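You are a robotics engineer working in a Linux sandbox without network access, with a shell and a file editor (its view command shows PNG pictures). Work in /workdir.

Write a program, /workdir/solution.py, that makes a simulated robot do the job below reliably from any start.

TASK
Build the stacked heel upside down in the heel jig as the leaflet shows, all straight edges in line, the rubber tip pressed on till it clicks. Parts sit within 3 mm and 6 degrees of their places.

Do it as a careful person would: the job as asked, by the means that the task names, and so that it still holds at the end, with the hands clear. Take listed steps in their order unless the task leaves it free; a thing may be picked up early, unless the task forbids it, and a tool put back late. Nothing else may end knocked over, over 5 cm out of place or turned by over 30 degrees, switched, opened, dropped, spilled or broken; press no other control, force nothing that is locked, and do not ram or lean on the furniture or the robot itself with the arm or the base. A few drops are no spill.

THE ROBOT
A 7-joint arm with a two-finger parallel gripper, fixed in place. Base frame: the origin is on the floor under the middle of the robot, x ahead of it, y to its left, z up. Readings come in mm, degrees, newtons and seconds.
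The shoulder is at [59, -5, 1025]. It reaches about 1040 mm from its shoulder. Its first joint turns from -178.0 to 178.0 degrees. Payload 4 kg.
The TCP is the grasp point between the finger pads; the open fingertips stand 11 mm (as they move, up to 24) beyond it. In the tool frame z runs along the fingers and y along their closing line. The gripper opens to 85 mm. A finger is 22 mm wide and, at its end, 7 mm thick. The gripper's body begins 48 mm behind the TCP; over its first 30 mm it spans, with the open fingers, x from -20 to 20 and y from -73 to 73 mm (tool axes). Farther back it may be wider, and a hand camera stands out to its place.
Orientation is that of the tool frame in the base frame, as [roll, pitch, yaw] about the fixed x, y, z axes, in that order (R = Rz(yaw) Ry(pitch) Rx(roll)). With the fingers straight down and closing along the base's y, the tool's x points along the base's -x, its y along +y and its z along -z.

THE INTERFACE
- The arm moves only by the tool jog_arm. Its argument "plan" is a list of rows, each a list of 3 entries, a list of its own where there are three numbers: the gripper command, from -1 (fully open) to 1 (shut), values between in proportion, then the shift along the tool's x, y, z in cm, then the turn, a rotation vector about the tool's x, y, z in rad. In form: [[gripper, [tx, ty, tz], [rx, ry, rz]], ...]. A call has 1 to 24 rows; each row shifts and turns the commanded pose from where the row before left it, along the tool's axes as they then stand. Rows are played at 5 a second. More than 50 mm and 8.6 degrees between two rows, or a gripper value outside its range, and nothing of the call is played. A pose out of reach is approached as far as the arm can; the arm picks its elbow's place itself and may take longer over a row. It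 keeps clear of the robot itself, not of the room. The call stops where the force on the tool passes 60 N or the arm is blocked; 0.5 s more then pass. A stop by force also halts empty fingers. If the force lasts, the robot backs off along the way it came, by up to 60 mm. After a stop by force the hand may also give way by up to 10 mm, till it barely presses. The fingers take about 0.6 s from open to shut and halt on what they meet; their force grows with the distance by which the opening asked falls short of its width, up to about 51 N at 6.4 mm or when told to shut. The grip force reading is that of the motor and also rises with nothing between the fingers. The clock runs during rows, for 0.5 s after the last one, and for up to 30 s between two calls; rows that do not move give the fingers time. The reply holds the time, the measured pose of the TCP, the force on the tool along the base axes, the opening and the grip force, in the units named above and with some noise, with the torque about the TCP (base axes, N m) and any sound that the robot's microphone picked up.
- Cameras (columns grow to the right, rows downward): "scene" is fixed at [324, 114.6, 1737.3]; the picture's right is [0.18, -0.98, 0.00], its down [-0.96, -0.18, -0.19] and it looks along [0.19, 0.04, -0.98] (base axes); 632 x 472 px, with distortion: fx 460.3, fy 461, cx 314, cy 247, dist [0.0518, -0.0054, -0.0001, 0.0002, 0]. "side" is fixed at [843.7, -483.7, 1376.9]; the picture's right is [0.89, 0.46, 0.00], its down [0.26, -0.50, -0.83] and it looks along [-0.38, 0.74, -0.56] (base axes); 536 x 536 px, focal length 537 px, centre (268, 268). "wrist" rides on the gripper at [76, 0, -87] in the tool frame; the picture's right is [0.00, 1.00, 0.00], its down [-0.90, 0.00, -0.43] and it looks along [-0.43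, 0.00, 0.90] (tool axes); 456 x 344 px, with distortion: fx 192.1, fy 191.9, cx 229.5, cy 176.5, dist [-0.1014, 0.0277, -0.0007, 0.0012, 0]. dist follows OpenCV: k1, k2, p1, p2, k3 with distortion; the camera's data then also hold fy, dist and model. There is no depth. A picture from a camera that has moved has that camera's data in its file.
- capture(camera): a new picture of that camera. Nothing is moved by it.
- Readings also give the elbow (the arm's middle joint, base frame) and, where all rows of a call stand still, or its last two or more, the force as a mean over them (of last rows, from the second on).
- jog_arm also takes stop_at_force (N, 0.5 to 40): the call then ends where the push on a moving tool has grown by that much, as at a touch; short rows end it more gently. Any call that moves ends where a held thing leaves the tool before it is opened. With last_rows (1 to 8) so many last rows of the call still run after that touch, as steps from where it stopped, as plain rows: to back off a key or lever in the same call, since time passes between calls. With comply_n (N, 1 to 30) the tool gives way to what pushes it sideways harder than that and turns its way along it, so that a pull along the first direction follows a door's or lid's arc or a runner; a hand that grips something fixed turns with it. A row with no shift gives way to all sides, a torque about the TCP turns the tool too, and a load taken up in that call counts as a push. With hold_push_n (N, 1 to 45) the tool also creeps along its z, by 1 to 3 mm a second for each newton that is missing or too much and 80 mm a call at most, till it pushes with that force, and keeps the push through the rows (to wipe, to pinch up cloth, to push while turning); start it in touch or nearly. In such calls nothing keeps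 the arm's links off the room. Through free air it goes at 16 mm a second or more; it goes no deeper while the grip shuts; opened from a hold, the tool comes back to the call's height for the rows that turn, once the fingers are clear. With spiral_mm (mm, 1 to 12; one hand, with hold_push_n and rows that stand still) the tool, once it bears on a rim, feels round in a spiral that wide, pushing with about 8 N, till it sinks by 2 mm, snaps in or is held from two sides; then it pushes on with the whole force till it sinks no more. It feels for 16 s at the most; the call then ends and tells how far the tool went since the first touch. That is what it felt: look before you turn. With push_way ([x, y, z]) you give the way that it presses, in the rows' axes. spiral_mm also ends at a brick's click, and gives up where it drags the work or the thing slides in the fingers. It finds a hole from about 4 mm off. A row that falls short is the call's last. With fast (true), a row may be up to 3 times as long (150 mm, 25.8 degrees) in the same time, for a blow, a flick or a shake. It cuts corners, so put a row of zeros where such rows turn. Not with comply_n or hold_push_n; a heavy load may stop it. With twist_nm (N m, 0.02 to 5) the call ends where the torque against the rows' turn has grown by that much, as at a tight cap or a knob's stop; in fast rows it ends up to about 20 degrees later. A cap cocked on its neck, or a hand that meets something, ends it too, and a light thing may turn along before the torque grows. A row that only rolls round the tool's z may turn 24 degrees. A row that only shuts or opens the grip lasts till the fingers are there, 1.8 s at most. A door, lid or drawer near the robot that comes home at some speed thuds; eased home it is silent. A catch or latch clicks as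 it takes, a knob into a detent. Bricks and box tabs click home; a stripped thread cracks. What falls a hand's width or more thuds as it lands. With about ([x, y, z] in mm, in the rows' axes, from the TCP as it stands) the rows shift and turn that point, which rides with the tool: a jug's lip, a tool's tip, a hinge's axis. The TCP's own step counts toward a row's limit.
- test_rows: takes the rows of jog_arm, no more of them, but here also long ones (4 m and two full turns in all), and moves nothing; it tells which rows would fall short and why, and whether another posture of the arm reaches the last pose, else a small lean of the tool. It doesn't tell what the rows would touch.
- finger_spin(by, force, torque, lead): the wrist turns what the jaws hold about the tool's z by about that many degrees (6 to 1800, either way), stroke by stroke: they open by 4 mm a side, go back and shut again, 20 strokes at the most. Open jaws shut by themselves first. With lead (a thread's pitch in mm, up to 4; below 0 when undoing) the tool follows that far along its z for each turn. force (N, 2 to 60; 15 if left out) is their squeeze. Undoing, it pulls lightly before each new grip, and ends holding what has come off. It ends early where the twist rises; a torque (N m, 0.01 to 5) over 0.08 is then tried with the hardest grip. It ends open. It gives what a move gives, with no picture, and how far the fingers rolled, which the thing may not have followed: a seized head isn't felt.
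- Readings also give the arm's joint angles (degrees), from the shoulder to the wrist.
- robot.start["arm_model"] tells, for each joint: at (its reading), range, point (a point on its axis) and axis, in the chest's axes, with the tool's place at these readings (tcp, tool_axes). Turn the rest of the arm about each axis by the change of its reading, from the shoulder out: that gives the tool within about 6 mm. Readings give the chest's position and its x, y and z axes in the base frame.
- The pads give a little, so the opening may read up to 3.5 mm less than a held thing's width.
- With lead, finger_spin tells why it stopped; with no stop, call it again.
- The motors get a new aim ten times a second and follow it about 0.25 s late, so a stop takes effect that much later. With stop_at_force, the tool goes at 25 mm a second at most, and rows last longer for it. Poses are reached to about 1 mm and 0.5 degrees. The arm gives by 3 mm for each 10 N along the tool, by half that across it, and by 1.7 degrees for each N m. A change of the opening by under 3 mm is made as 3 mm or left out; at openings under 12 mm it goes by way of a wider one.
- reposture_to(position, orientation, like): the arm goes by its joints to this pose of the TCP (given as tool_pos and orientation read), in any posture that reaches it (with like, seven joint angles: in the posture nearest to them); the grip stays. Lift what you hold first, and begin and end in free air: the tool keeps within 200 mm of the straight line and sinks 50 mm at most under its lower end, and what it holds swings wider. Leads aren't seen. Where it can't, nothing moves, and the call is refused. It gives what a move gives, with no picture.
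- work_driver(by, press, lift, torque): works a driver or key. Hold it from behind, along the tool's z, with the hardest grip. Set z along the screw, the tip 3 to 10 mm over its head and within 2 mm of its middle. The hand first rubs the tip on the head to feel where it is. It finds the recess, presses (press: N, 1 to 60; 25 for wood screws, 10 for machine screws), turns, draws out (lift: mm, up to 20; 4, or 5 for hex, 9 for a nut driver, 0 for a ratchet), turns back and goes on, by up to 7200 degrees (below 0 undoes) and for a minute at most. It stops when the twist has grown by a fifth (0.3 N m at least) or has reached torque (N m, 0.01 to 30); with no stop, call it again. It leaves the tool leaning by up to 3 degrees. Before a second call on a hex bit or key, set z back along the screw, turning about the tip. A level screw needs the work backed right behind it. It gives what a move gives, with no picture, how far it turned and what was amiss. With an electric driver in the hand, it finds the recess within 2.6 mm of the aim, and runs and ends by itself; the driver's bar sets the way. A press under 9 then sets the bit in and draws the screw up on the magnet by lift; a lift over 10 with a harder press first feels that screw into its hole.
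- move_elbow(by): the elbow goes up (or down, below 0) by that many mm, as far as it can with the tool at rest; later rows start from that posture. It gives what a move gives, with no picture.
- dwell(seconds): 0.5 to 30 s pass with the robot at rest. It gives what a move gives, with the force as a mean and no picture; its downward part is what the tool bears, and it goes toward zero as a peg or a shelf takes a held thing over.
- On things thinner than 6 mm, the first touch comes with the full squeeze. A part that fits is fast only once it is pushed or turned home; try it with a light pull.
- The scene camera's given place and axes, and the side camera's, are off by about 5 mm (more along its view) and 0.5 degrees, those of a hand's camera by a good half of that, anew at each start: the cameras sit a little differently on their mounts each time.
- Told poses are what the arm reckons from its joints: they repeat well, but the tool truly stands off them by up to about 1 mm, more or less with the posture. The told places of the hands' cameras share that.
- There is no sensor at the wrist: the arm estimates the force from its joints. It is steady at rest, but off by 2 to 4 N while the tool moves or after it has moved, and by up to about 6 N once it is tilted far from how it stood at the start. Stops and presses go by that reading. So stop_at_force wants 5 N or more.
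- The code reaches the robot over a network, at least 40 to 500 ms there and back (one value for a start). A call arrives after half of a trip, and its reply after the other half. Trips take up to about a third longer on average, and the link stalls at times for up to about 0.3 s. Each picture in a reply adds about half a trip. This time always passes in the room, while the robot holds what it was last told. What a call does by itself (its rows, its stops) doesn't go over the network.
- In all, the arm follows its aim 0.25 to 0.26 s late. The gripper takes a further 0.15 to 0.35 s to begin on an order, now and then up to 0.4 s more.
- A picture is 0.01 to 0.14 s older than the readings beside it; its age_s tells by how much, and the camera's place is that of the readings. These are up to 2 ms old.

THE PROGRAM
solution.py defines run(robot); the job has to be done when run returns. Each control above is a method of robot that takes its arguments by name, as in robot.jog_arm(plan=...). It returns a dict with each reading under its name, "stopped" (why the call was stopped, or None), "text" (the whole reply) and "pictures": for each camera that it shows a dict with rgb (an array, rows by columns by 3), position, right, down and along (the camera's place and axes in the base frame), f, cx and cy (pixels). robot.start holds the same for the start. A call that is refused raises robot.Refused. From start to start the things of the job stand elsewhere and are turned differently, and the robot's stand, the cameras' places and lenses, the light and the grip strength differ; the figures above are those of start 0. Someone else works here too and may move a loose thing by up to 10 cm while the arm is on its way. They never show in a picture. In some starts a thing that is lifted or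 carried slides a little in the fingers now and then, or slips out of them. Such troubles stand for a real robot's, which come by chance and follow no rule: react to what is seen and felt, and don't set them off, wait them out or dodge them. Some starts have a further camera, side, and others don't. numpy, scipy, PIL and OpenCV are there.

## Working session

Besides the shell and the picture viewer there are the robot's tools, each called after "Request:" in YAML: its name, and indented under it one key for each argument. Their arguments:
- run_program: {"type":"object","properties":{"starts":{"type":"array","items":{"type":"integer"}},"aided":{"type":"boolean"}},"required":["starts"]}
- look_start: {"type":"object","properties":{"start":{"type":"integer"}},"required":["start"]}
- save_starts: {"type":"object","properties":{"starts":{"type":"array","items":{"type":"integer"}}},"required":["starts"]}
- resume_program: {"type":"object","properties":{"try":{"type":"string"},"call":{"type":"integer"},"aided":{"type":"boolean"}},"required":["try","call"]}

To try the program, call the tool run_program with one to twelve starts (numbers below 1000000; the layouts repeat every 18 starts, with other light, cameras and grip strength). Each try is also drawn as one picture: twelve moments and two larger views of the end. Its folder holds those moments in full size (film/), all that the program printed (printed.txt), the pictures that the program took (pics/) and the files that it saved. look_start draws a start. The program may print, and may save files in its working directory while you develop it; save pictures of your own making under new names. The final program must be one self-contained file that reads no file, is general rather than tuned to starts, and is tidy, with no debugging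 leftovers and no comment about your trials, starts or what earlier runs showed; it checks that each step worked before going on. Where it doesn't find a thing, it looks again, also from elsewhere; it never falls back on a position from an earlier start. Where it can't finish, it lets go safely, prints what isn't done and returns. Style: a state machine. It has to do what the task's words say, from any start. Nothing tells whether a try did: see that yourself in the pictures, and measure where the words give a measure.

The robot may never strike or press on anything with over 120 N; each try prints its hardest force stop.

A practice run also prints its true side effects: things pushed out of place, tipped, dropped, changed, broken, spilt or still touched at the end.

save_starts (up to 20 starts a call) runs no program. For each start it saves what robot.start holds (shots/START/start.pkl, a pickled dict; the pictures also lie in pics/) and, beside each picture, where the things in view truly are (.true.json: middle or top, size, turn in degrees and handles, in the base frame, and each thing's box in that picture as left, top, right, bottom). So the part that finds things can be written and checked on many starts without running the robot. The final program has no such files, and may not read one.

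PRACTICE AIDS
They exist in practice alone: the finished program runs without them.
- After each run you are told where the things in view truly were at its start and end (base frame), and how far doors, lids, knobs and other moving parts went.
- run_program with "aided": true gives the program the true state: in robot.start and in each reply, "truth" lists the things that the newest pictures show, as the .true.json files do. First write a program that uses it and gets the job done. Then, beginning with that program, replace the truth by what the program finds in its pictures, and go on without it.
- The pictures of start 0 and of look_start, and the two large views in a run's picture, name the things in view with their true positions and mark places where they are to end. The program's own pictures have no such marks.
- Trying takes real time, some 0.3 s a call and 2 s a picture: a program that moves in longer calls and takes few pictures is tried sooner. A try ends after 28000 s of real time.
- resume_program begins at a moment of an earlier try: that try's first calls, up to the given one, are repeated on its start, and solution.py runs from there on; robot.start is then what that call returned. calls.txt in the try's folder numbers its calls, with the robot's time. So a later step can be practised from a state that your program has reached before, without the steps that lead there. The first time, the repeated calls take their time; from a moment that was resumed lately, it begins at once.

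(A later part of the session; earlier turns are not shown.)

```bash
cd /workdir && cat src/c_arm.py src/d_bench.py
```

```text
# ------------------------------------------------------------------ the arm

FULL_OPENING = 85.0
UPPER_ARM, FOREARM, WRIST_BEHIND_TCP = 421.0, 314.5, 309.5
WRIST_RANGE, BEND_RANGE, ROLL_RANGE = (290.0, 712.0), 110.0, 165.0
ROW_SHIFT, ROW_TURN, ROWS_PER_CALL = 40.0, 7.5, 24


class Trouble(Exception):
    """A step has not worked; the message says what was seen or felt."""


def tool_pose(position, yaw, lean=0.0):
    """Fingers down and the camera toward `yaw`; `lean` points the fingers that way, too."""
    return make_pose(position, (180, 0, yaw)) @ twist([0, 0, 0, 0, lean, 0])


def between(a, b, share):
    six = untwist(inv(a) @ b)
    return a @ twist(share * six)


class Arm:
    def __init__(self, robot):
        self.robot, self.reading = robot, robot.start
        joints = np.array(robot.start["arm_model"]["point"]) + robot.start["chest position"]
        self.shoulder = np.r_[joints[0, :2], joints[1, 2]]
        self.aim = self.pose            # the commanded pose, from which the next rows start
        self.opening_asked = min(self.opening, FULL_OPENING)
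        self.held_width = None
        self.pushing = self.clicked = self.cramped = False

    @property
    def pose(self):
        return make_pose(self.reading["tool_pos"], self.reading["orientation"])

    @property
    def opening(self):
        return self.reading["opening"]

    @property
    def fingertips(self):
        """The height of the lowest point of the fingers."""
        return self.pose[2, 3] - finger_drop(self.pose, self.opening)

    def wrist(self, pose):
        """The wrist's level distance and bearing from the shoulder, and its height over it."""
        x, y, z = apply(pose, (0, 0, -WRIST_BEHIND_TCP)) - self.shoulder
        return np.hypot(x, y), np.degrees(np.arctan2(y, x)), z

    def roll(self, pose):
        """About how far the last joint is turned at that pose."""
        return wrap(yaw_of(pose) - self.wrist(pose)[1])

    def reaches(self, pose, spare=0.0):
        """Whether the arm gets there with its elbow up."""
        radius, bearing, height = self.wrist(pose)
        span = np.hypot(radius, height)
        if not WRIST_RANGE[0] + spare < span < WRIST_RANGE[1] - spare:
            return False
        slope = np.arctan2(height, radius) - np.arccos(
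            (span ** 2 + FOREARM ** 2 - UPPER_ARM ** 2) / (2 * span * FOREARM))
        forearm = np.cos(slope) * heading(bearing) + [0, 0, np.sin(slope)]
        return (forearm @ pose[:3, 2] > np.cos(np.radians(BEND_RANGE))
                and abs(self.roll(pose)) < ROLL_RANGE - spare / 2)

    def arc_to(self, target):
        """Poses on an arc round the shoulder, turning the way that the last joint can go."""
        start, last_joint = self.aim, self.reading["joint angles"][6]
        first = np.array([*self.wrist(start)[:2], last_joint + wrap(self.roll(start) - last_joint)])
        last = np.array([*self.wrist(target)[:2], self.roll(target)])
        leans = [make_pose((0, 0, 0), (0, 0, -yaw_of(pose))) @ pose for pose in (start, target)]
        poses = []
        for share in np.linspace(0, 1, 25):
            radius, bearing, roll = first + share * (last - first)
            pose = make_pose((0, 0, 0), (0, 0, bearing + roll)) @ between(*leans, share)
            pose[:3, 3] = self.shoulder + radius * heading(bearing) + WRIST_BEHIND_TCP * pose[:3, 2]
            pose[2, 3] = start[2, 3] + share * (target[2, 3] - start[2, 3])
            poses.append(pose)
        return poses

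    def take(self, reply):
        self.reading = reply
        self.clicked |= any(sound in str(reply.get("heard")) for sound in ("snap", "click"))
        if self.held_width is not None and (self.opening < self.held_width - 12
                                            or "left the tool" in str(reply["stopped"])):
            self.held_width, self.aim, self.pushing = None, self.pose, False
            raise Trouble("the part slipped out of the fingers")

    def play(self, poses, **options):
        """Goes through the poses, one row each. Tells whether the rows ran to their end."""
        grip = 1 - 2 * self.opening_asked / FULL_OPENING
        for first in range(0, len(poses), ROWS_PER_CALL):
            rows = []
            for pose in poses[first:first + ROWS_PER_CALL]:
                six, self.aim = untwist(inv(self.aim) @ pose), pose
                rows.append([grip, (six[:3] / 10).tolist(), np.radians(six[3:]).tolist()])
            self.take(self.robot.jog_arm(plan=rows, **options))
            self.cramped = "out of reach" in self.reading["text"]
            if self.reading["stopped"] or self.cramped:
                self.aim = self.pose
                return False
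        return True

    def follow(self, poses):
        """Goes along the poses in free air, in even rows."""
        poses = [self.aim, *poses]
        steps = np.array([untwist(inv(a) @ b) for a, b in zip(poses, poses[1:])])
        rows = np.maximum(np.linalg.norm(steps[:, :3], axis=1) / ROW_SHIFT,
                          np.linalg.norm(steps[:, 3:], axis=1) / ROW_TURN)
        run = np.r_[0, np.cumsum(rows + 1e-6)]
        places = np.interp(np.linspace(0, run[-1], int(run[-1]) + 2)[1:], run, range(len(poses)))
        legs = np.minimum(places.astype(int), len(poses) - 2)
        path = [between(poses[leg], poses[leg + 1], at - leg) for leg, at in zip(legs, places)]
        ended = self.play(path)
        miss = np.linalg.norm(self.pose[:3, 3] - self.aim[:3, 3])
        self.aim = between(self.aim, self.pose, 0.4 if miss < 5 else 1)
        if miss > 5: print("miss", miss)  # DEV
        if not ended or miss > 15:
            raise Trouble("the arm did not get where it was sent")

    def move(self, target):
        self.follow([target])

    def feel_down(self, depth, pace=1.5, force=6.0):
        """Goes down until the hand or its load touches something. Tells whether it did."""
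        start, slow = self.aim, min(depth, 8.0)
        depths = np.r_[np.linspace(0, depth - slow, int(np.ceil((depth - slow) / 4)) + 1)[1:],
                       np.linspace(depth - slow, depth, int(np.ceil(slow / pace)) + 1)[1:]]
        if self.play([raised(start, -each) for each in depths], stop_at_force=force):
            return False
        self.aim = raised(start, self.pose[2, 3] - start[2, 3])
        return True

    def feel_toward(self, target):
        """Goes slowly to the target, unless the hand touches something on the way."""
        start, rows = self.aim, int(np.linalg.norm(target[:3, 3] - self.aim[:3, 3]) / 3) + 1
        self.play([between(start, target, (row + 1) / rows) for row in range(rows)], stop_at_force=6)

    def push(self, force):
        """Bears on what is under the tool with that force."""
        self.pushing = True
        self.play([self.aim] * 6, hold_push_n=force)

    def wipe(self, way, force):
        """Goes that way over what is under the tool, bearing down on it with that force."""
        path = [shifted(self.aim, share * way) for share in np.linspace(0, 1, ROWS_PER_CALL)]
        self.play(path, hold_push_n=force, push_way=(-self.aim[2, :3]).tolist())
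        self.aim = self.pose

    def ease_off(self):
        """Ends a push, so that the arm does not spring on when the fingers let go."""
        if self.pushing:
            self.push(5)
            self.aim, self.pushing = raised(self.aim, self.pose[2, 3] - self.aim[2, 3] - 2), False

    @property
    def awkward(self):
        """Whether the elbow is down or the wrist is turned over: some places are then out of reach."""
        _, upper_arm, swing, _, forearm, bend, _ = self.reading["joint angles"]
        return upper_arm < 0 or abs(swing) > 45 or abs(forearm) > 90 or bend < 0

    def straighten(self, height):
        """Rises into free air and changes to the posture with the elbow up and the wrist plain."""
        for _ in range(12):
            if self.pose[2, 3] < height - 10:
                self.play([raised(self.aim, min(ROW_SHIFT, height - self.pose[2, 3]))])
        x, y, z = self.pose[:3, 3] - self.shoulder
        bearing, radius = np.degrees(np.arctan2(y, x)), np.clip(np.hypot(x, y), 380, 520)
        for roll, lift in itertools.product((np.clip(self.roll(self.pose), -90, 90), 0), (0, 60)):
            place = self.shoulder + radius * heading(bearing) + [0, 0, z + lift]
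            try:
                self.take(self.robot.reposture_to(
                    position=place.tolist(), orientation=[180, 0, float(wrap(bearing + roll))],
                    like=[float(bearing), 20, 0, 90, 0, 70, float(roll)]))
                break
            except self.robot.Refused:
                print("refused", roll, lift, self.reading["joint angles"])  # DEV
                continue
        else:
            self.take(self.robot.move_elbow(by=300))
        print("repostured", self.reading["joint angles"], self.reading["tool_pos"])  # DEV
        self.aim, self.cramped = self.pose, False

    def open_to(self, opening):
        self.held_width = None
        if opening != self.opening_asked:
            self.opening_asked = opening
            self.play([self.aim])

    def shut_on(self, width):
        """Tells whether the fingers have closed on something of that width."""
        self.open_to(0.0)
        self.rest()
        if not width - 6 < self.opening < width + 3:
            return False
        self.held_width = width
        return True

    def rest(self):
        self.take(self.robot.dwell(seconds=0.5))

    def picture(self, camera):
        self.rest()
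        return self.robot.capture(camera=camera)["pictures"][camera]


# ------------------------------------------------------------------ the bench and where to grip

SMALL_THING, TALL_THING, LEANING_SLOPE = 32.0, 275.0, 2.0
MARGINS = (8.0, 4.5, 2.5)
HOVER, STAND_BACK, APPROACH = 62.0, 60.0, 30.0
DRAGS = (45.0, 90.0, 135.0)
LEANS_ON_BENCH, LEANS_IN_AIR = (-24, 48), (-40, 80)
TOPPLE = 62.0                       # let go at less of a slant, a part falls flat the right way up


def disc(radius):
    return cv2.getStructuringElement(cv2.MORPH_ELLIPSE, (2 * round(radius) + 1,) * 2)


class Bench:
    """What is known of the bench: its height, the jig, the loose parts and other things on it."""

    def __init__(self, level, jig):
        self.level, self.jig = level, jig
        self.grid = Grid(jig[:3, 3], 480, 1.5)
        self.loose = {}
        self.built = []
        self.scene = self.top = self.bare = self.clutter = None

    def off_jig(self, grid):
        x, y, _ = np.moveaxis(np.abs(apply(inv(self.jig), grid.points(self.level))), -1, 0)
        return (x > PLATE_HALF[0] + 10) | (y > PLATE_HALF[1] + 10)

    def find_loose(self, view, parts, grid):
        """Looks for these parts on the bench's top, which leaves out the leaflet's pictures."""
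        allowed = (self.look_up(self.top, grid.xy) > 0) & self.off_jig(grid)
        self.loose.update(find_parts(view, parts, grid, allowed, self.level))

    def plain_top(self):
        """Where the scene camera shows the bare top of the bench, and how light each cell is."""
        view, points = self.scene, self.grid.points(self.level)
        white = bench_colour(view, Grid(self.jig[:3, 3], 250, 4), self.level)
        colours = cv2.GaussianBlur(log_colour(view.colours(points)) - white, (0, 0), 1.2)
        light = np.where(view.shows(points), colours[..., 2], -5)
        smooth = cv2.morphologyEx(light, cv2.MORPH_GRADIENT, disc(2)) < 0.11
        plain = (np.abs(colours[..., :2]) < 0.04).all(2) & (np.abs(light + 0.2) < 0.4) & smooth
        labels = ndimage.label(cv2.morphologyEx(np.uint8(plain), cv2.MORPH_OPEN, disc(2)))[0]
        near_jig = np.linalg.norm(self.grid.xy - self.jig[:2, 3], axis=2) < 130
        largest = np.bincount(labels[near_jig], minlength=2)[1:].argmax() + 1
        return np.uint8(labels == largest), light

    def survey(self, view, parts):
        """Finds the loose parts and the obstacles in a view of the scene camera."""
        self.scene, cell = view, self.grid.cell
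        top = self.plain_top()[0] | ~self.off_jig(self.grid)
        top = cv2.morphologyEx(top, cv2.MORPH_CLOSE, disc(50 / cell))
        self.top = cv2.dilate(top, disc(16 / cell))
        self.find_loose(view, parts, Grid(self.jig[:3, 3], 480, 2.5))
        self.map_clutter()

    def map_clutter(self):
        """Reckons how high the things may stand that are no part of the job."""
        grid, cell = self.grid, self.grid.cell
        bare, light = self.plain_top()
        known = np.zeros_like(bare)
        for pose, polygon, height in self.blocks():
            for z in (0, height):
                grid.fill(known, self.seen_at(pose, z), polygon, 1)
        own = cv2.dilate(known, disc(9 / cell))
        bare |= own
        things = cv2.morphologyEx(1 - bare, cv2.MORPH_OPEN, disc(3))
        floor = cv2.morphologyEx(np.uint8(light < -0.75), cv2.MORPH_OPEN, disc(25 / cell))
        things &= 1 - cv2.dilate(floor, disc(12 / cell))
        large = cv2.morphologyEx(things, cv2.MORPH_OPEN, disc(24 / cell))
        labels = ndimage.label(things)[0]
        large = np.uint8(np.isin(labels, labels[large > 0]))
        large = cv2.morphologyEx(large, cv2.MORPH_CLOSE, disc(45 / cell))
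        large = cv2.morphologyEx(large, cv2.MORPH_OPEN, disc(24 / cell))
        things |= large & (1 - own)
        slope = ndimage.distance_transform_edt(large) * cell * LEANING_SLOPE
        self.clutter = np.float32(things * np.minimum(SMALL_THING + slope, TALL_THING))
        self.bare = (bare > 0) & (floor == 0)

    def seen_at(self, pose, height):
        """Where on the bench the scene camera shows a thing that stands so high at this pose."""
        eye = self.scene.eye
        return shifted(pose, (pose[:3, 3] - eye) * height / (eye[2] - self.level - height))

    def blocks(self, without=None):
        """The pose, outline and height of the things of the job."""
        blocks = [(self.jig, box_polygon(EAR_END, EAR_HALF), EAR_TOP + 3),
                  (self.jig, box_polygon(*PLATE_HALF), PLATE_TOP)]
        pins = box_polygon(PIN_X + PIN_RADIUS, PIN_RADIUS)
        for part, pose in self.loose.items():
            if part is not without:
                outline = heel_polygon(part.width)
                top = max(apply(pose, at_height(outline, z))[:, 2].max() for z in (0, part.height))
                blocks.append((pose, outline, top - self.level))
                if part is SEAT:
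                    blocks.append((pose, pins, pose[2, 3] + PIN_TOP - self.level))
        if self.built:
            blocks.append((self.jig, heel_polygon(SEAT.width), POCKET_FLOOR + stack_height(len(self.built))))
            blocks.append((self.jig, pins, POCKET_FLOOR + PIN_TOP))
        return sorted(blocks, key=lambda block: block[2])

    def relief(self, without=None):
        """The heights over the bench, with everything widened by each of the margins."""
        heights = np.zeros_like(self.clutter)
        for pose, polygon, height in self.blocks(without):
            self.grid.fill(heights, pose, polygon, float(height))
        heights = np.maximum(heights, self.clutter)
        return [cv2.dilate(heights, disc(margin / self.grid.cell)) for margin in MARGINS]

    def look_up(self, image, points):
        cells = np.clip(np.round(self.grid.cells(points)), 0, len(image) - 1).astype(int)
        return image[cells[..., 1], cells[..., 0]]

    def headroom(self, heights, points):
        """How far these points stay over whatever stands on the bench."""
        under = self.look_up(heights, points)
        return np.min(points[..., 2] - self.level - under, where=under > 0, initial=np.inf)

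    def room(self, relief):
        """How far each cell lies from whatever stands on the bench; below 0 inside such things."""
        free = self.bare & (relief[-1] == 0)
        return (ndimage.distance_transform_edt(free)
                - ndimage.distance_transform_edt(~free)) * self.grid.cell

    def could_lie(self, part, pose):
        """Whether the part would there be out of the others' places and have something to rest on."""
        points, core = apply(pose, part_points(part)), apply(pose, part.core)
        others = {other: raised(self.jig, POCKET_FLOOR + stack_height(count))
                  for count, other in enumerate(self.built)} | self.loose
        if any(np.linalg.norm(apply(place, other.core) - core) < 6
               for other, place in others.items() if other is not part):
            return False
        rest = self.level + self.look_up(self.relief(without=part)[0], np.r_[points, [core]]).max()
        return points[:, 2].min() > self.level - 4 and (core[2] < rest + 14 or tilt_of(pose) > 84)

    def shift(self, by):
        self.grid.corner = self.grid.corner + by[:2]
        self.grid.xy = self.grid.xy + by[:2]
        self.level += by[2]
        self.loose = {part: shifted(pose, by) for part, pose in self.loose.items()}


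@lru_cache(maxsize=None)
def span(part, turn):
    """The middle and the width of the part between pads that are turned so far against it."""
    rim = along_polygon(heel_polygon(part.width), 0.5, corner_gap=0)[0]
    along, across = heading(turn)[:2], heading(turn + 90)[:2]
    reach = rim @ across
    contacts = [rim[np.abs(reach - end) < 0.4].mean(0) for end in (reach.min(), reach.max())]
    middle = along * np.mean(contacts @ along) + across * (reach.min() + reach.max()) / 2
    return middle, np.ptp(reach)


@dataclass(frozen=True)
class Grasp:
    """A way to hold a part by its edges."""
    part: Part
    turn: float                     # of the tool against the part
    lean: float
    play: float                     # by how much the fingers open wider than the part
    clear: float                    # how far the fingertips stay over the part's underside
    ahead: float = 0.0              # how far off the middle they take it

    @property
    def width(self):
        return span(self.part, self.turn)[1]

    @property
    def opening(self):
        return min(self.width + self.play, FULL_OPENING)

    def tool(self, pose):
        """The tool's pose on a part at `pose`."""
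        middle, width = span(self.part, self.turn)
        tool = tool_pose([*middle, 0], self.turn, self.lean)
        tool[:2, 3] += tool[:2, 0] * (np.clip(self.lean / 5, -6, 6) + self.ahead)
        tool[:2, 3] -= tool[:2, 2] * finger_reach(width)
        return pose @ raised(tool, self.clear + finger_drop(tool, width))

    def hover(self, pose):
        return raised(self.tool(pose), HOVER)


def drawn_back(tool, by):
    return shifted(tool, -by * tool[:3, 2])


def turn_cost(turn):
    """A part is held best by its sides, and worst by a corner."""
    return {90: 0, 0: 0.8}.get(turn % 180, 4)


def roll_cost(arm, tool):
    return max(0, abs(arm.roll(tool)) - 120) / 50


def margin_cost(points, bench, relief):
    """Grows as these points of the hand come nearer to things, and is infinite where they touch."""
    if points[:, 2].min() < bench.level:
        return np.inf
    return next((cost for cost, heights in zip((0, 1.5, 5), relief)
                 if bench.headroom(heights, points) > 0), np.inf)


def grasp_cost(grasp, pose, bench, relief, arm):
    """Infinite where the hand can't get there. Also tells whether it can go on to the jig."""
    tool, over_jig = grasp.tool(pose), raised(grasp.tool(bench.jig), 100)
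    if not (arm.reaches(tool, 4) and arm.reaches(raised(tool, HOVER + 20), 4)):
        return np.inf, False
    points = apply(tool, hand_points(grasp.opening))
    points[:, 2] += bench.level + 0.1 - points[:, 2].min()
    direct = not grasp.lean and arm.reaches(over_jig, 4)
    cost = (margin_cost(points, bench, relief) + (12 - grasp.play) / 3 + grasp.lean / 10
            + turn_cost(grasp.turn) + roll_cost(arm, tool) + roll_cost(arm, over_jig)
            + 8 * (not direct) + 2 * (not arm.reaches(shifted(over_jig, -STAND_BACK * over_jig[:3, 0]))))
    return cost, direct


def plan_grasp(part, pose, bench, arm, earlier=()):
    """The best grasp on a part that lies flat on the bench, and whether it also serves to put the
    part into the jig. For that, the seat is held above the pocket's rim. Of the grasps planned
    earlier, the last is preferred and the others are avoided."""
    relief, options = bench.relief(without=part), []
    for turn, lean, play in itertools.product(range(0, 360, 45), range(0, 50, 8), (12, 6)):
        clear = PLATE_TOP - POCKET_FLOOR + 2 if part is SEAT and not lean else 0.8
        grasp = Grasp(part, turn, lean, play, clear)
        cost, direct = grasp_cost(grasp, pose, bench, relief, arm)
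        cost += -1.5 if grasp in earlier[-1:] else 20 * (grasp in earlier)
        options.append((cost, grasp, direct))
    cost, grasp, direct = min(options, key=lambda option: option[0])
    return (grasp, direct) if np.isfinite(cost) else (None, False)


def lean_against(held):
    """How far the tool leans against the held part, and at what slant it can set it down."""
    lean = np.degrees(np.arctan2(held[0, 2], -held[2, 2]))
    return lean, np.clip(lean - np.clip(lean, *LEANS_ON_BENCH), -TOPPLE, TOPPLE)


def plan_rescue(part, pose, bench, arm, failed):
    """The best grasp with which a part that lies anyhow can be set down the right way up, and the
    tool's pose for it. It is to be unlike the poses that have failed."""
    relief, best = bench.relief(without=part), (np.inf, None, None)
    clears = (0.8, 0.3 * part.height, 0.55 * part.height)
    for face, turn, lean in itertools.product((pose, turned_over(part, pose)), range(0, 360, 45),
                                              range(-48, 90, 8)):
        tool = Grasp(part, turn, lean, 0, 0).tool(face)
        against, slant = lean_against(inv(tool) @ pose)
        if tilt_of(tool) < 128 or not LEANS_IN_AIR[0] < against - slant < LEANS_IN_AIR[1]:
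            continue
        base = (turn_cost(turn) + (180 - tilt_of(tool) + abs(against) + 2 * abs(slant - against)) / 15 + roll_cost(arm, tool)
                + 6 * sum(np.abs(untwist(inv(each) @ tool)).max() < 20 for each in failed))
        for play, clear, ahead in itertools.product((15, 8), clears, (0, -7, 7)):
            cost = base + (15 - play) / 4 + 6 * clear / part.height + abs(ahead) / 5
            if cost < best[0]:
                grasp = Grasp(part, turn, lean, play, clear, ahead)
                cost += approach_cost(grasp, grasp.tool(face), bench, relief, arm)
                if cost < best[0]:
                    best = (cost, grasp, grasp.tool(face))
    return best[1:]


def approach_cost(grasp, tool, bench, relief, arm):
    """Infinite where the hand can't come in along its fingers and shut them."""
    path = [drawn_back(tool, back) for back in (0, APPROACH / 2, APPROACH)]
    if not all(arm.reaches(each, 4) for each in (*path, raised(tool, 80))):
        return np.inf
    points = np.vstack([apply(tool, hand_points(grasp.width)),
                        *(apply(each, hand_points(grasp.opening)) for each in path)])
    return margin_cost(points + [0, 0, 0.5], bench, relief)


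def plan_drag(part, pose, bench, arm):
    """The tool's pose with the shut fingers over the part, and the way out into the open."""
    relief, core = bench.relief(without=part), apply(pose, part.core)
    room, top = bench.room(relief), apply(pose, part_points(part))[:, 2].max()

    def steps(way):
        return np.linspace(way * 0, way, round(np.linalg.norm(way) / 15) + 1)

    def cost(way):
        rubbing = np.maximum(part.width / 2 - bench.look_up(room, core + steps(way)[1:]), 0)
        grasp, _ = plan_grasp(part, laid_flat(shifted(pose, way), bench.level), bench, arm)
        return rubbing.sum() / 3 + 10 * (grasp is None) + np.linalg.norm(way) / 30

    ways = sorted((length * heading(yaw) for length in DRAGS for yaw in range(0, 360, 30)), key=cost)
    for way, lean, roll in itertools.product(ways[:8], (0, 16, 32, 48), (0, -45, 45, -90, 90)):
        tool = tool_pose(core, arm.wrist(pose)[1] + roll, lean)
        tool = raised(tool, part.height / 2 + 11 * np.sin(np.radians(lean)))
        tool = drawn_back(tool, finger_reach(0))
        over = raised(tool, top - core[2] + 10)
        path = [over, *(shifted(tool, step) for step in steps(way))]
        points = np.vstack([apply(each, hand_points(0)) for each in path])
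        if all(arm.reaches(each, 4) for each in path) and margin_cost(points, bench, relief) < np.inf:
            return over, way
    return None, None


def setting_down(part, held):
    """The tool's pose, in the frame of a place on the bench, at which to let go of the part."""
    tool, slant = inv(held), lean_against(held)[1]
    tool = twist([*part.core, *-slant * tool[:3, 1]]) @ shifted(tool, -part.core)
    hand = hand_points(FULL_OPENING)
    lowest = min(apply(tool @ held, part_points(part))[:, 2].min(),
                 apply(tool, hand[hand[:, 2] < -20])[:, 2].min() - 8)
    return raised(tool, -lowest)


def free_spot(part, tool, setting, bench, arm):
    """Where the hand, now at `tool`, can put the part so that it can be gripped from above."""
    relief = bench.relief(without=part)
    spots = bench.grid.xy[::10, ::10].reshape(-1, 2)
    room = bench.look_up(bench.room(relief), spots)
    radius = np.linalg.norm(spots - arm.shoulder[:2], axis=1)
    merit = (np.minimum(room, 70) - np.linalg.norm(spots - tool[:2, 3], axis=1) / 20
             - np.maximum(radius - 620, 0))
    kept_roll = np.clip(arm.roll(tool), -110, 110) * (tilt_of(setting) > 130)
    for spot_xy in spots[[index for index in np.argsort(-merit) if room[index] > 42]]:
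        bearing = np.degrees(np.arctan2(*(spot_xy - arm.shoulder[:2])[::-1]))
        for roll in kept_roll + np.array([0, -40, 40]):
            spot = make_pose([*spot_xy, bench.level], (0, 0, bearing + roll - yaw_of(setting)))
            there = spot @ setting
            if (arm.reaches(there, 6) and arm.reaches(raised(there, 90), 6)
                    and bench.headroom(relief[0], apply(there, hand_points(FULL_OPENING))) > 0
                    and plan_grasp(part, spot, bench, arm)[1]):
                return spot
    return None
```

```bash
cd /workdir && sed -n 95,200p src/b_vision.py
```

```text
    def cells(self, points):
        return (points[..., :2] - self.corner) / self.cell

    def fill(self, image, pose, polygon, value):
        corners = np.round(self.cells(apply(pose, at_height(polygon, 0))) * 16).astype(np.int32)
        cv2.fillPoly(image, [corners], value, shift=4)


# ------------------------------------------------------------------ colours


def log_colour(rgb):
    red, green, blue = np.moveaxis(np.log(np.maximum(rgb, 0) + 4), -1, 0)
    return np.stack([red - green, blue - green, (red + green + blue) / 3], -1)


def bench_colour(view, grid, level):
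    """The commonest light colour on the grid."""
    points = grid.points(level)
    colours = log_colour(view.colours(points))[view.shows(points)]
    light = colours[colours[:, 2] > np.percentile(colours[:, 2], 90) - 0.7]
    light = light[::1 + len(light) // 4000]
    trials = light[::1 + len(light) // 150]
    alike = (np.abs(light - trials[:, None]) < [0.025, 0.025, 0.2]).all(2)
    return np.median(light[alike[alike.sum(1).argmax()]], 0)


def colour_distance(part, colour, shading=1.0):
    """Gloss may pale a colour and shadow may darken it, but its hue stays."""
    strength = np.hypot(*part.colour[:2])
    way = np.array(part.colour[:2]) / strength
    hue, light = colour[..., :2] - part.colour[:2], colour[..., 2] - part.colour[2]
    return np.linalg.norm([hue @ way / (0.04 + 0.13 * strength), hue @ [-way[1], way[0]] / 0.035,
                           light / np.where(light > 0, 0.12, 0.28) / shading], axis=0)


def top_colours(view, part, pose):
    x, y = np.meshgrid(np.linspace(-0.38, 0.38, 9), np.linspace(0.12, 0.72, 9))
    spots = np.c_[x.ravel() * part.width, y.ravel() * part.length - PIN_LINE]
    return log_colour(view.colours(apply(pose, at_height(spots, part.height))))


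def top_colour(view, part, pose):
    return np.median(top_colours(view, part, pose), 0)


# ------------------------------------------------------------------ fitting shapes to edges

FLAT = (20, 20, 0, 0, 0, 20)        # how far a pose may give in a fit: x, y, z and the turns
SLIDE = (10, 2, 2, 0, 4, 4)
ANYHOW = (20, 20, 20, 20, 20, 20)
SLIDES = ((-8, 0), (-4, 0), (0, 0), (4, 0), (8, 0), (0, 5))     # along the pads and up between them
DEPTH_BIAS = 0.5                    # a held part looks this much farther off than it is
GAMMA = 1.7                         # undone at edges, or blur would make dark things look smaller


@dataclass
class Fit:
    pose: np.ndarray
    support: float                  # the share of the shape's edges that the picture confirms


def edge_score(tensor, normals):
    """Near 1 on a clear edge with that normal, near 0 or less elsewhere."""
    nx, ny = normals[..., 0], normals[..., 1]
    across = tensor[..., 0] * nx * nx + 2 * tensor[..., 1] * nx * ny + tensor[..., 2] * ny * ny
    total = tensor[..., 0] + tensor[..., 2]
    return np.maximum(2 * across - total, 0) ** 2 / (total + 1e-6) / (total + 8 * np.sqrt(total) + 8)


def search(view, shape, pose, reach, turns):
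    """The best of the poses shifted by up to `reach` in their own plane and turned by `turns`."""
    step = 1.2 * np.linalg.norm(view.eye - pose[:3, 3]) / view.focal[0]
    run = np.arange(-np.ceil(reach / step), np.ceil(reach / step) + 1) * step
    shifts = np.array([(x, y, 0) for x in run for y in run]) @ pose[:3, :3].T
    best = (-np.inf, pose)
    for turn in turns:
        trial = pose @ twist([*shape.middle, 0, 0, turn]) @ twist([*-shape.middle, 0, 0, 0])
        points, normals, weights = (each[::2] for each in view.edges_of(shape, trial))
        if len(points) >= 8:
            pixels = view.project(apply(trial, points) + shifts[:, None])
            scores = edge_score(sample(view.tensor, pixels, cv2.INTER_LINEAR), normals) @ weights
            score = scores.max() / (weights.sum() + 3)
            if score > best[0]:
                best = (score, shifted(trial, shifts[scores.argmax()]))
    return best[1]


def find_edges(view, pixels, normals, gate):
    """For each pixel, the edge within `gate` along its normal, and whether there is one."""
    run = np.arange(-gate - 1.25, gate + 1.3, 0.25)
    line = pixels[:, None] + run[:, None] * normals[:, None]
    side = normals[:, None, ::-1] * [1, -1]
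    profile = sum(sample(view.image, line + k * side) for k in (-0.9, 0, 0.9)) / 3
    level = np.maximum(profile.mean(1, keepdims=True), 1)
    profile = level / GAMMA * (np.maximum(profile, 0) / level) ** GAMMA
    slope = np.linalg.norm(profile[:, 8:] - profile[:, :-8], axis=2)
    before, here, after, run = slope[:, :-2], slope[:, 1:-1], slope[:, 2:], run[5:-5]
    peaks = (here >= before) & (here > after) & (here > 9)
    merit = peaks * np.sqrt(here) * np.exp(-0.5 * (run / gate) ** 2)
    best = np.arange(len(pixels)), merit.argmax(1)
    bend = np.minimum(before - 2 * here + after, -1e-6)
    offset = run[best[1]] + 0.25 * np.clip(0.5 * (before - after) / bend, -1, 1)[best]
    return pixels + offset[:, None] * normals, merit[best] > 0
```

```bash
cd /workdir && cat src/e_job.py
```

```text
# ------------------------------------------------------------------ the job

CALIBRATION_VIEWS = (           # the tool's roll, its stand back from the jig, its height over it
    (0, 60, 150), (-70, 0, 95), (-140, 50, 95), (-35, 75, 85), (70, 0, 150), (140, 10, 95),
    (60, 70, 95))
ENTRY_ROUNDS = (                # offsets from the measured pins: length, and ways against the tool
    (0.0, (0, 0)), (0.9, (180, 0)), (0.0, (0,)), (1.8, (180, 0)), (0.9, (90, 270)),
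    (1.4, (135, 225, 45, 315)), (2.7, (180, 0)), (2.0, (90, 270)))
SEARCH_VIEWS = ((-85, 0), (-35, -65), (-35, 65))    # the tool's shifts from the place searched
PIN_BIAS = 0.55                 # the lit flanks of the pins draw their fit toward the camera
PRESS_FORCES = (15, 25, 35, 45)
FREE_AIR = 240.0                # over the bench
MOST_TROUBLES, MOST_STEPS = 25, 220


class State(Enum):
    SURVEY = auto()
    CALIBRATE = auto()
    LOCATE = auto()
    PICK = auto()
    SHIFT = auto()
    PLACE = auto()
    VERIFY = auto()
    PRESS = auto()
    RECOVER = auto()
    SEARCH = auto()
    RETRIEVE = auto()
    DRAG = auto()
    DONE = auto()
    GIVE_UP = auto()


class Job:
    def __init__(self, robot):
        self.arm = Arm(robot)
        self.bench = None
        self.camera_places = []         # of the hand's camera, in the tool frame
        self.mount = None               # the error of the hand's camera
        self.scene_shift = np.zeros(3)  # and that of the scene camera
        self.pins = None                # the pose of the seat in the jig
        self.grasp, self.direct = None, False
        self.held = None                # the pose of the held part in the tool frame,
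        self.gripped = None             # and what it was when the fingers shut
        self.last_place = None          # where the next part was last known to be
        self.tried_grasps = []
        self.park_side, self.search_roll = -1, 0

    @property
    def to_build(self):
        return LEAFLET_ORDER[len(self.bench.built) if self.bench else 0:]

    @property
    def part(self):
        return self.to_build[0]

    @property
    def rim(self):
        """The height over the pocket's floor at which the next part meets the pocket or the pins."""
        return PLATE_TOP - POCKET_FLOOR if self.part is SEAT else PIN_TOP

    # ---- looking and moving

    def look(self):
        """A view of the hand's camera. Its told place is steadier than the reading of the tool."""
        view = View(self.arm.picture("wrist"), self.mount)
        self.camera_places.append(inv(self.arm.pose) @ view.told)
        first, *_ = places = self.camera_places[:len(CALIBRATION_VIEWS)]
        camera = first @ twist(np.mean([untwist(inv(first) @ each) for each in places], 0))
        view.tool, view.opening = view.told @ inv(camera), self.arm.opening
        return view

    def body(self):
        """Points of the hand and of what it holds, in the tool frame."""
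        points = hand_points(round(max(self.arm.opening, self.arm.opening_asked)))
        if self.held is None:
            return points
        return np.vstack([points, apply(self.held, part_points(self.part))])

    def travel(self, target):
        """Goes to the target: up, over whatever stands in the way, and down."""
        arm, points = self.arm, self.body()
        path = arm.arc_to(target)
        heights = self.bench.relief(self.part if self.held is not None else None)[0]
        cruise = max(pose[2, 3] + 12 - min(self.bench.headroom(heights, apply(pose, points)),
                                           apply(pose, points)[:, 2].min() - self.bench.level - 8)
                     for pose in path)
        path = [raised(pose, max(0, cruise - pose[2, 3])) for pose in path]
        if path[0][2, 3] > arm.aim[2, 3] + 2:
            arm.move(path[0])
        arm.follow(path)
        if path[-1][2, 3] > target[2, 3]:
            arm.move(target)

    def park(self):
        """Takes the arm to the side of what the scene camera looks at."""
        arm, view = self.arm, View(self.arm.robot.start["pictures"]["scene"])
        middle = view.eye + view.pose[:3, 2] * (BENCH_HEIGHT - view.eye[2]) / view.pose[2, 2]
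        middle = self.bench.jig[:3, 3] if self.bench else middle
        bearing = np.degrees(np.arctan2(*(middle - arm.shoulder)[1::-1])) + 80 * self.park_side
        roll = np.clip(arm.reading["joint angles"][6], -90, 90)
        target = tool_pose(arm.shoulder + 400 * heading(bearing), bearing + roll)
        if self.bench:
            self.travel(target)
        else:
            arm.follow(arm.arc_to(target))
        if arm.awkward:
            arm.straighten(target[2, 3])

    def update_loose(self, view):
        """Takes the poses of the part and its neighbours from a close view."""
        bench, centre = self.bench, self.bench.loose[self.part]
        white = bench_colour(view, Grid(centre[:3, 3], 150, 4), bench.level)
        for part, pose in list(bench.loose.items()):
            if gap(pose, centre) < 110:
                fit = track(view, PartShape(part), pose, 12, range(-8, 9, 4))
                if likeness(view, part, fit, white) > 0:
                    bench.loose[part] = fit.pose
                elif part is self.part:
                    del bench.loose[part]
        if self.part not in bench.loose:
            bench.find_loose(view, self.to_build, Grid(centre[:3, 3], 170, 1.5))

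    def measure_held(self, view):
        """Follows the part if it has slid in the fingers."""
        fit = fit_held(view, self.part, self.gripped, self.held)
        print("held", untwist(inv(self.gripped) @ fit.pose), round(fit.support, 2))  # DEV
        if fit.support < 0.5:
            raise Trouble("the part no longer lies in the fingers as it was gripped")
        self.held = fit.pose
        view.cover(apply(view.tool @ fit.pose, part_points(self.part)))

    def on_top(self, view, count):
        """The fit of the last of the first `count` parts, if it lies in its place in the jig."""
        part, below = LEAFLET_ORDER[count - 1], stack_height(count - 1)
        shape, guess = PartShape(part, threaded=True), raised(self.pins, below)
        fit = track(view, shape, guess, 3, (-3, 0, 3))
        white = bench_colour(view, Grid(self.pins[:3, 3], 150, 4), self.bench.level)
        colour = top_colour(view, part, fit.pose) - white
        nearest = min(LEAFLET_ORDER[max(0, count - 2):count], key=lambda each: colour_distance(each, colour))
        print("top", untwist(inv(guess) @ fit.pose)[[0, 1, 5]], round(fit.support, 2), colour, round(colour_distance(part, colour), 1), nearest.name)  # DEV
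        in_place = gap(fit.pose, self.bench.jig) < 4 and abs(wrap(yaw_of(fit.pose) - yaw_of(guess))) < 6
        return fit if fit.support > 0.42 and in_place and nearest is part else None

    def measure_stack(self, view, count):
        """Follows the pins, which may have shifted in the jig. Tells whether the stack is right."""
        top = self.on_top(view, count)
        if top is not None and count < len(LEAFLET_ORDER):
            bias = PIN_BIAS * heading(yaw_of(view.tool))
            shape, prior = PinShape(stack_height(count)), shifted(self.pins, bias)
            starts = [shifted(prior, (x, y, 0)) for x in (-0.8, 0, 0.8) for y in (-0.8, 0, 0.8)]
            starts.append(raised(top.pose, -stack_height(count - 1)))
            fit = max((refine([view], shape, start, (2, 2, 0, 0, 0, 1), prior, (1.5, 1.2, 1.0))
                       for start in starts), key=lambda each: each.support)
            trust = np.interp(fit.support, (0.4, 0.85), (0.2, 0.9))
            self.pins = shifted(between(prior, fit.pose, trust), -bias)
            print("pins", untwist(inv(self.bench.jig) @ fit.pose)[[0, 1, 5]], round(fit.support, 2), untwist(inv(self.bench.jig) @ self.pins)[[0, 1, 5]])  # DEV
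        return top is not None

    def stand_back(self, pose):
        """The pose from which the hand's camera looks down on what is under `pose`."""
        way = heading(yaw_of(pose))
        backs = [shifted(pose, -back * way) for back in np.linspace(STAND_BACK, 0, 7)]
        return next((each for each in backs if self.arm.reaches(each)), pose)

    def view_jig(self):
        """A view down on the jig, with an empty hand that stays clear of the stack."""
        arm = self.arm
        over = self.pins[:3, 3] + [0, 0, PIN_TOP + 22 + finger_reach(arm.opening)]
        poses = [tool_pose(over, yaw) for yaw in (yaw_of(arm.aim), arm.wrist(self.pins)[1])]
        self.travel(self.stand_back(poses[0] if arm.reaches(poses[0]) else poses[1]))
        return self.look()

    def look_around(self, place):
        """Views of a place from three sides, from over whatever may lie there."""
        arm, bench, views = self.arm, self.bench, []
        bearing, heights = arm.wrist(make_pose(place))[1], bench.relief()[0]
        over = tool_pose([*place[:2], bench.level + 120], bearing + self.search_roll)
        for ahead, aside in SEARCH_VIEWS:
            for nudge in sorted(range(-300, 301, 20), key=abs):
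                target = shifted(over @ make_pose((ahead, aside, 0)), nudge * heading(bearing))
                target = raised(target, max(0, 15 - bench.headroom(heights, apply(target, self.body()))))
                if arm.reaches(target, 6):
                    self.travel(target)
                    views.append(self.look())
                    break
        return views

    def likely_places(self):
        """Where to search for the next part, the likeliest places first."""
        bench, places = self.bench, []
        sweep = [bench.jig @ make_pose((x, y, 0)) for x in (0, -200, 200) for y in (-110, 110)]
        for pose in (bench.loose.get(self.part), self.last_place, bench.jig, *sweep):
            if pose is not None and all(gap(pose, other) > 60 for other in places):
                places.append(pose)
        return [pose[:3, 3] for pose in places]

    def can_grip(self):
        """Whether there is a grasp on the next part, if it lies flat where it was last seen."""
        pose = self.bench.loose.get(self.part)
        return (pose is not None and tilt_of(pose) < 1
                and plan_grasp(self.part, pose, self.bench, self.arm)[0] is not None)

    def over_jig(self):
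        """The tool's pose with the held part clear over its place."""
        return raised(self.pins, self.rim + 15) @ inv(self.held)

    def held_height(self):
        return (self.arm.pose @ self.held)[2, 3] - self.pins[2, 3]

    def line_up(self, goal):
        """Brings the held part to the goal, as the hand's camera sees it."""
        self.arm.move(goal @ inv(self.held))
        for _ in range(3):
            view = self.look()
            self.measure_held(view)
            seen = view.tool @ self.held
            off = np.abs(untwist(inv(goal) @ seen)).max()
            print("line", untwist(inv(goal) @ seen))  # DEV
            if off > 0.2:
                self.arm.move(between(seen, goal, 0.75) @ inv(seen) @ self.arm.aim)
            if off < 1.2:
                return

    def try_entry(self, offset):
        """Lowers the held part gently, and tells by its height whether it has gone in."""
        arm, part, rim = self.arm, self.part, self.rim
        self.line_up(shifted(self.pins, offset + [0, 0, rim + 3.5]))
        touched = arm.feel_down(11 if part is SEAT else 9, pace=1.0, force=5.0)
        if part is TIP:
            arm.clicked = False
            arm.push(10)
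        arm.rest()
        print("entry", offset[:2], touched, untwist(inv(self.pins) @ arm.pose @ self.held), arm.reading["contact_force"])  # DEV
        return self.held_height() < rim - {SEAT: 2.6, TIP: 1.0}.get(part, 3.5)

    def send_home(self):
        """Lowers a part that has gone in, or presses the tip on. Tells whether it can be left."""
        arm, home = self.arm, stack_height(len(self.bench.built))
        if self.part is TIP:
            self.press_till_click()
            return arm.clicked or self.held_height() < home + 1
        for force in (9, 12, 15):
            if self.held_height() < home + 1.3:
                return True
            arm.feel_down(self.held_height() - home + 3, force=force)
            print("down", untwist(inv(self.pins) @ self.arm.pose @ self.held), "home", home, self.arm.reading["contact_force"])  # DEV
        return self.held_height() < (home + 1.8 if self.part is SEAT else PIN_TOP - 8)

    def press_till_click(self):
        for force in PRESS_FORCES:
            if not self.arm.clicked:
                self.arm.push(force)
                print("press", force, round(self.arm.fingertips - self.pins[2, 3], 2), self.arm.reading["contact_force"], self.arm.clicked)  # DEV

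    def rise(self):
        """Goes straight up until the hand and its load are clear of what is under them."""
        arm, bench = self.arm, self.bench
        arm.ease_off()
        points = apply(arm.pose, self.body())
        over_jig = np.linalg.norm(points[:, :2] - bench.jig[:2, 3], axis=1).min() < 80
        clear = bench.level + (POCKET_FLOOR + PIN_TOP + 22 if over_jig else 40)
        if points[:, 2].min() < clear - 3:
            arm.move(raised(arm.aim, clear - points[:, 2].min()))

    def let_go(self):
        self.arm.ease_off()
        self.held = None
        self.arm.open_to(self.grasp.opening)
        self.arm.rest()

    # ---- states

    def survey(self):
        """Finds the jig, the parts and the obstacles in the scene camera's picture."""
        self.park()
        view = View(self.arm.picture("scene"))
        view.pose = shifted(view.told, self.scene_shift)
        if self.bench is None:
            jig = find_jig(view, Grid(view.eye, 850, 3), BENCH_HEIGHT)
            if jig is None:
                self.park_side *= -1
                raise Trouble("the jig is not in sight")
            self.bench = Bench(BENCH_HEIGHT, jig)
        self.bench.survey(view, self.to_build)
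        return State.CALIBRATE if self.mount is None else State.SEARCH

    def calibrate(self):
        """Views the jig from several sides and feels for its floor, to true up both cameras."""
        arm, bench, shape = self.arm, self.bench, JigShape()
        jig, views, poses = bench.jig, [], []
        bearing = arm.wrist(jig)[1]
        arm.open_to(FULL_OPENING)
        for roll, back, height in CALIBRATION_VIEWS:
            over = tool_pose(jig[:3, 3] + [0, 0, PLATE_TOP + height], bearing + roll)
            target = shifted(over, -back * heading(bearing + roll))
            self.travel(target if arm.reaches(target) else over)
            view = self.look()
            fit = track(view, shape, jig, 10 if views else 25, (-3, 0, 3), (20, 20, 10, 0, 0, 20))
            print("jig", fit.pose[:3, 3].round(1), round(yaw_of(fit.pose), 2), round(fit.support, 2))  # DEV
            if fit.support > 0.55:
                jig = fit.pose
                views.append(view)
                poses.append(jig)
        if len(views) < 4:
            raise Trouble("the hand's camera does not make out the jig")
        arm.open_to(0.0)
        over = apply(jig, SEAT.middle + [0, 0, POCKET_FLOOR + 22 + finger_reach(0)])
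        self.travel(tool_pose(over, yaw_of(arm.aim)))
        if not arm.feel_down(34):
            raise Trouble("the fingers did not feel the jig's floor")
        arm.rest()
        level = arm.fingertips - POCKET_FLOOR
        arm.move(raised(arm.aim, 40))
        self.mount, jig = fit_mount(views, poses, level)
        print("mount", untwist(self.mount).round(2), jig[:3, 3].round(2), round(yaw_of(jig), 2))  # DEV
        self.scene_shift = jig[:3, 3] - bench.jig[:3, 3]
        bench.shift(self.scene_shift)
        bench.jig, self.pins = jig, raised(jig, POCKET_FLOOR)
        return State.LOCATE

    def locate(self):
        """Hovers over the next part until a close look bears out the planned grasp."""
        bench, part, grasps, hovering = self.bench, self.part, [], None
        for _ in range(6):
            if part not in bench.loose:
                raise Trouble(f"the {part.name} is not where it was seen")
            pose = self.last_place = bench.loose[part]
            self.grasp, self.direct = plan_grasp(part, pose, bench, self.arm, grasps)
            if self.grasp is None:
                return State.RETRIEVE if grasps else State.SEARCH
            grasps.append(self.grasp)
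            hover = self.grasp.hover(pose)
            if hovering is not None and np.abs(untwist(inv(hovering) @ hover)).max() < 15:
                return State.PICK
            self.arm.open_to(self.grasp.opening)
            self.travel(hover)
            view, hovering = self.look(), hover
            self.update_loose(view)
            if part is TIP and TIP in bench.loose and shows_holes(view, TIP, bench.loose[TIP]):
                print("The rubber tip lies with its holes up and is turned over.")
                bench.loose[TIP] = turned_over(TIP, bench.loose[TIP])
                return State.RETRIEVE
        raise Trouble(f"the {part.name} does not stay put")

    def pick(self):
        """Feels for the bench on both sides of the part, looks once more and grips."""
        arm, bench, part, grasp = self.arm, self.bench, self.part, self.grasp
        pose = bench.loose[part]
        arm.open_to(grasp.opening)
        arm.move(grasp.hover(pose))
        print("grasp", grasp.turn, grasp.lean, grasp.play, self.direct)  # DEV
        touched = arm.feel_down(arm.fingertips - bench.level + 4)
        arm.rest()
        ground = arm.fingertips
        print("ground", touched, round(ground - bench.level, 2))  # DEV
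        if abs(ground - bench.level) > 3:
            arm.move(grasp.hover(pose))
            raise Trouble(f"the fingers did not come down beside the {part.name}")
        pose = raised(pose, ground - pose[2, 3] if touched else 0)
        arm.move(grasp.tool(pose))
        fit = track(self.look(), PartShape(part), pose, 4, range(-8, 9, 4))
        if fit.support < 0.55:
            arm.move(raised(arm.aim, HOVER))
            raise Trouble(f"the {part.name} is no longer between the fingers")
        pose = fit.pose
        print("pre", untwist(inv(arm.pose) @ grasp.tool(pose)).round(2))  # DEV
        if np.abs(untwist(inv(arm.pose) @ grasp.tool(pose))).max() > 1.5:
            arm.move(grasp.tool(pose))
        if not arm.shut_on(grasp.width):
            arm.open_to(grasp.opening)
            arm.move(raised(arm.aim, HOVER))
            raise Trouble(f"the fingers closed to {arm.opening:.0f} mm, not on the {part.name}")
        view = self.look()
        fit = track(view, PartShape(part), pose, 4, range(-8, 9, 4))
        print("shut", arm.opening, round(grasp.width, 1), untwist(inv(pose) @ fit.pose).round(2), round(fit.support, 2))  # DEV
        self.held = self.gripped = inv(view.tool) @ (fit.pose if fit.support > 0.7 else pose)
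        arm.move(raised(arm.aim, 25))
        return State.PLACE if self.direct else State.SHIFT

    def shift(self):
        """Sets the held part down where it can be gripped from straight above."""
        arm, bench, part = self.arm, self.bench, self.part
        setting = setting_down(part, self.held)
        spot = free_spot(part, arm.pose, setting, bench, arm)
        if spot is None:
            raise Trouble(f"there is no room to set down the {part.name}")
        self.travel(raised(spot @ setting, 20))
        arm.feel_down(24)
        print("set", arm.reading["tool_pos"], arm.reading["joint angles"], arm.reading["stopped"])  # DEV
        self.let_go()
        bench.loose[part] = spot
        arm.move(raised(arm.aim, 2 * HOVER if tilt_of(setting) < 130 else HOVER))
        return State.SURVEY if self.tried_grasps else State.LOCATE

    def place(self):
        """Lowers the seat into the pocket, or a lift or the tip on to the pins."""
        arm, bench, part = self.arm, self.bench, self.part
        bench.loose.pop(part, None)
        self.travel(self.stand_back(self.over_jig()))
        for length, ways in ENTRY_ROUNDS:
            view = self.look()
            self.measure_held(view)
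            if part is SEAT:
                fit = refine([view], JigShape(), bench.jig, (1, 1, 0, 0, 0, 1))
                print("jig", untwist(inv(bench.jig) @ fit.pose).round(2), round(fit.support, 2))  # DEV
                self.pins = raised(fit.pose, POCKET_FLOOR)
            else:
                self.measure_stack(view, len(bench.built))
            arm.move(self.over_jig())
            for way in ways:
                if self.try_entry(length * heading(yaw_of(arm.aim) + way)) and self.send_home():
                    self.let_go()
                    self.rise()
                    self.last_place = bench.jig
                    return State.VERIFY
                arm.ease_off()
                arm.move(raised(arm.aim, self.over_jig()[2, 3] - arm.aim[2, 3]))
            arm.move(self.stand_back(self.over_jig()))
        raise Trouble(f"the {part.name} does not go in")

    def verify(self):
        """Looks whether the part just placed lies on the stack as it should."""
        part = self.part
        if not self.measure_stack(self.view_jig(), len(self.bench.built) + 1):
            raise Trouble(f"the {part.name} is not on the stack")
        if part is TIP:
            return State.PRESS
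        self.bench.built.append(part)
        self.last_place, self.tried_grasps = None, []
        print(f"The {part.name} is in place.")
        return State.LOCATE

    def press(self):
        """Feels with the shut fingers whether the tip is down, and presses it on if it is not."""
        arm, top = self.arm, raised(self.pins, stack_height(len(LEAFLET_ORDER)))
        arm.open_to(0.0)
        self.travel(tool_pose(top[:3, 3] + [0, 0, 16 + finger_reach(0)], yaw_of(arm.aim)))
        if not arm.feel_down(20):
            raise Trouble("the fingers did not meet the rubber tip")
        arm.push(10)
        self.press_till_click()
        proud = arm.fingertips - top[2, 3]
        print("proud", round(proud, 2), arm.clicked)  # DEV
        self.rise()
        fit = self.on_top(self.view_jig(), len(LEAFLET_ORDER))
        if fit is None:
            raise Trouble("the rubber tip is not on the stack")
        if proud > (2.0 if arm.clicked else 0.7):
            print(f"The rubber tip stands {proud:.1f} mm proud and is taken off again.")
            self.bench.loose[TIP] = raised(fit.pose, proud)
            return State.RETRIEVE
        self.bench.built.append(TIP)
        print("The rubber tip is pressed on." if arm.clicked else "The rubber tip is down, without a click.")
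        return State.DONE

    def recover(self):
        """Gets the hand empty and clear of the work, for a fresh look at everything."""
        arm = self.arm
        arm.rest()
        if self.held is not None and arm.held_width is None:
            self.last_place = arm.pose @ self.held
            self.bench.loose.pop(self.part, None)
            self.let_go()
        if arm.cramped:
            arm.straighten(BENCH_HEIGHT + FREE_AIR)
        if self.bench is not None:
            self.rise()
        if self.held is not None:
            return State.SHIFT
        arm.open_to(FULL_OPENING)
        return State.SURVEY

    def search(self):
        """Finds out with the hand's camera where and how the next part lies."""
        bench, part = self.bench, self.part
        home = raised(self.pins, stack_height(len(bench.built)))
        for place in self.likely_places():
            views = self.look_around(place)
            fit = find_askew(views, part, Grid(place, 120, 2), bench.level, bench.could_lie) if views else best_fit([])
            print("search", place, round(fit.support, 2), None if fit.pose is None else untwist(fit.pose))  # DEV
            if fit.support > 0.65:
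                break
        else:
            if self.can_grip():
                return State.LOCATE
            bench.loose.pop(part, None)
            self.park_side *= -1
            self.search_roll = {0: 60, 60: -60, -60: 0}[self.search_roll]
            raise Trouble(f"the {part.name} is not in sight")
        pose, bench.loose[part], self.park_side = fit.pose, fit.pose, -1
        off = untwist(inv(home) @ pose)
        if (np.abs(off) < [3, 3, 2.5, 3, 3, 5]).all() or (part is TIP and self.arm.clicked):
            del bench.loose[part]
            return State.VERIFY
        bench.map_clutter()
        if tilt_of(pose) < 4 and apply(pose, part.middle)[2] < bench.level + 3:
            bench.loose[part] = laid_flat(pose, bench.level)
            if self.can_grip():
                return State.LOCATE
        return State.RETRIEVE

    def retrieve(self):
        """Takes up a part that lies askew or on top of something."""
        arm, part = self.arm, self.part
        pose = self.last_place = self.bench.loose[part]
        grasp, tool = plan_rescue(part, pose, self.bench, arm, self.tried_grasps)
        if grasp is None:                   # then it is first moved as it lies, to where there is room
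            pose = turned_over(part, pose)
            grasp, tool = plan_rescue(part, pose, self.bench, arm, self.tried_grasps)
        if grasp is None:
            return State.DRAG
        print("rescue", grasp, lean_against(inv(tool) @ pose), round(arm.roll(tool)))  # DEV
        self.grasp = grasp
        self.tried_grasps.append(tool)
        arm.open_to(grasp.opening)
        self.travel(drawn_back(tool, APPROACH))
        arm.feel_toward(tool)
        arm.rest()
        short = np.linalg.norm(arm.pose[:3, 3] - tool[:3, 3])
        print("short", round(short, 1))  # DEV
        if short > 3.5 or not arm.shut_on(grasp.width):
            arm.open_to(grasp.opening)
            arm.move(drawn_back(tool, APPROACH))
            raise Trouble(f"the fingers did not get hold of the {part.name}")
        self.held = inv(arm.pose) @ pose
        self.rise()
        return State.SHIFT

    def drag(self):
        """Draws a part that there is no room to grip into the open, with the shut fingers on it."""
        arm, bench, part = self.arm, self.bench, self.part
        over, way = plan_drag(part, bench.loose[part], bench, arm)
        if over is None:
            raise Trouble(f"there is no room to get at the {part.name}")
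        arm.open_to(0.0)
        self.travel(over)
        arm.feel_down(arm.fingertips - bench.level + 2)
        if arm.fingertips < bench.level + 4:
            raise Trouble(f"the fingers did not meet the {part.name}")
        print("drag", way, round(arm.fingertips - bench.level, 1), round(tilt_of(over)))  # DEV
        arm.wipe(way, 8)
        print("dragged", round(arm.fingertips - bench.level, 1), arm.reading["contact_force"], arm.reading["stopped"])  # DEV
        self.last_place = shifted(bench.loose.pop(part), way)
        return State.RECOVER

    def finish(self):
        """Sets down what is still held, takes the hand clear and tells how far the job has got."""
        for step in (self.recover, self.shift, self.park) if self.bench else ():
            try:
                if step != self.shift or self.held is not None:
                    step()
            except (Trouble, self.arm.robot.Refused) as trouble:
                print(f"While clearing away: {trouble}.")
        if self.to_build:
            print("Not done:", ", ".join(part.name for part in self.to_build))
        else:
            print("The heel is built.")


def run(robot):
    job, state, troubles = Job(robot), State.SURVEY, 0
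    for _ in range(MOST_STEPS):
        if state in (State.DONE, State.GIVE_UP):
            break
        try:
            state = getattr(job, state.name.lower())()
        except (Trouble, robot.Refused) as trouble:
            print(f"{state.name}: {trouble}.")
            troubles += 1
            state = State.RECOVER if troubles < MOST_TROUBLES else State.GIVE_UP
    job.finish()
```

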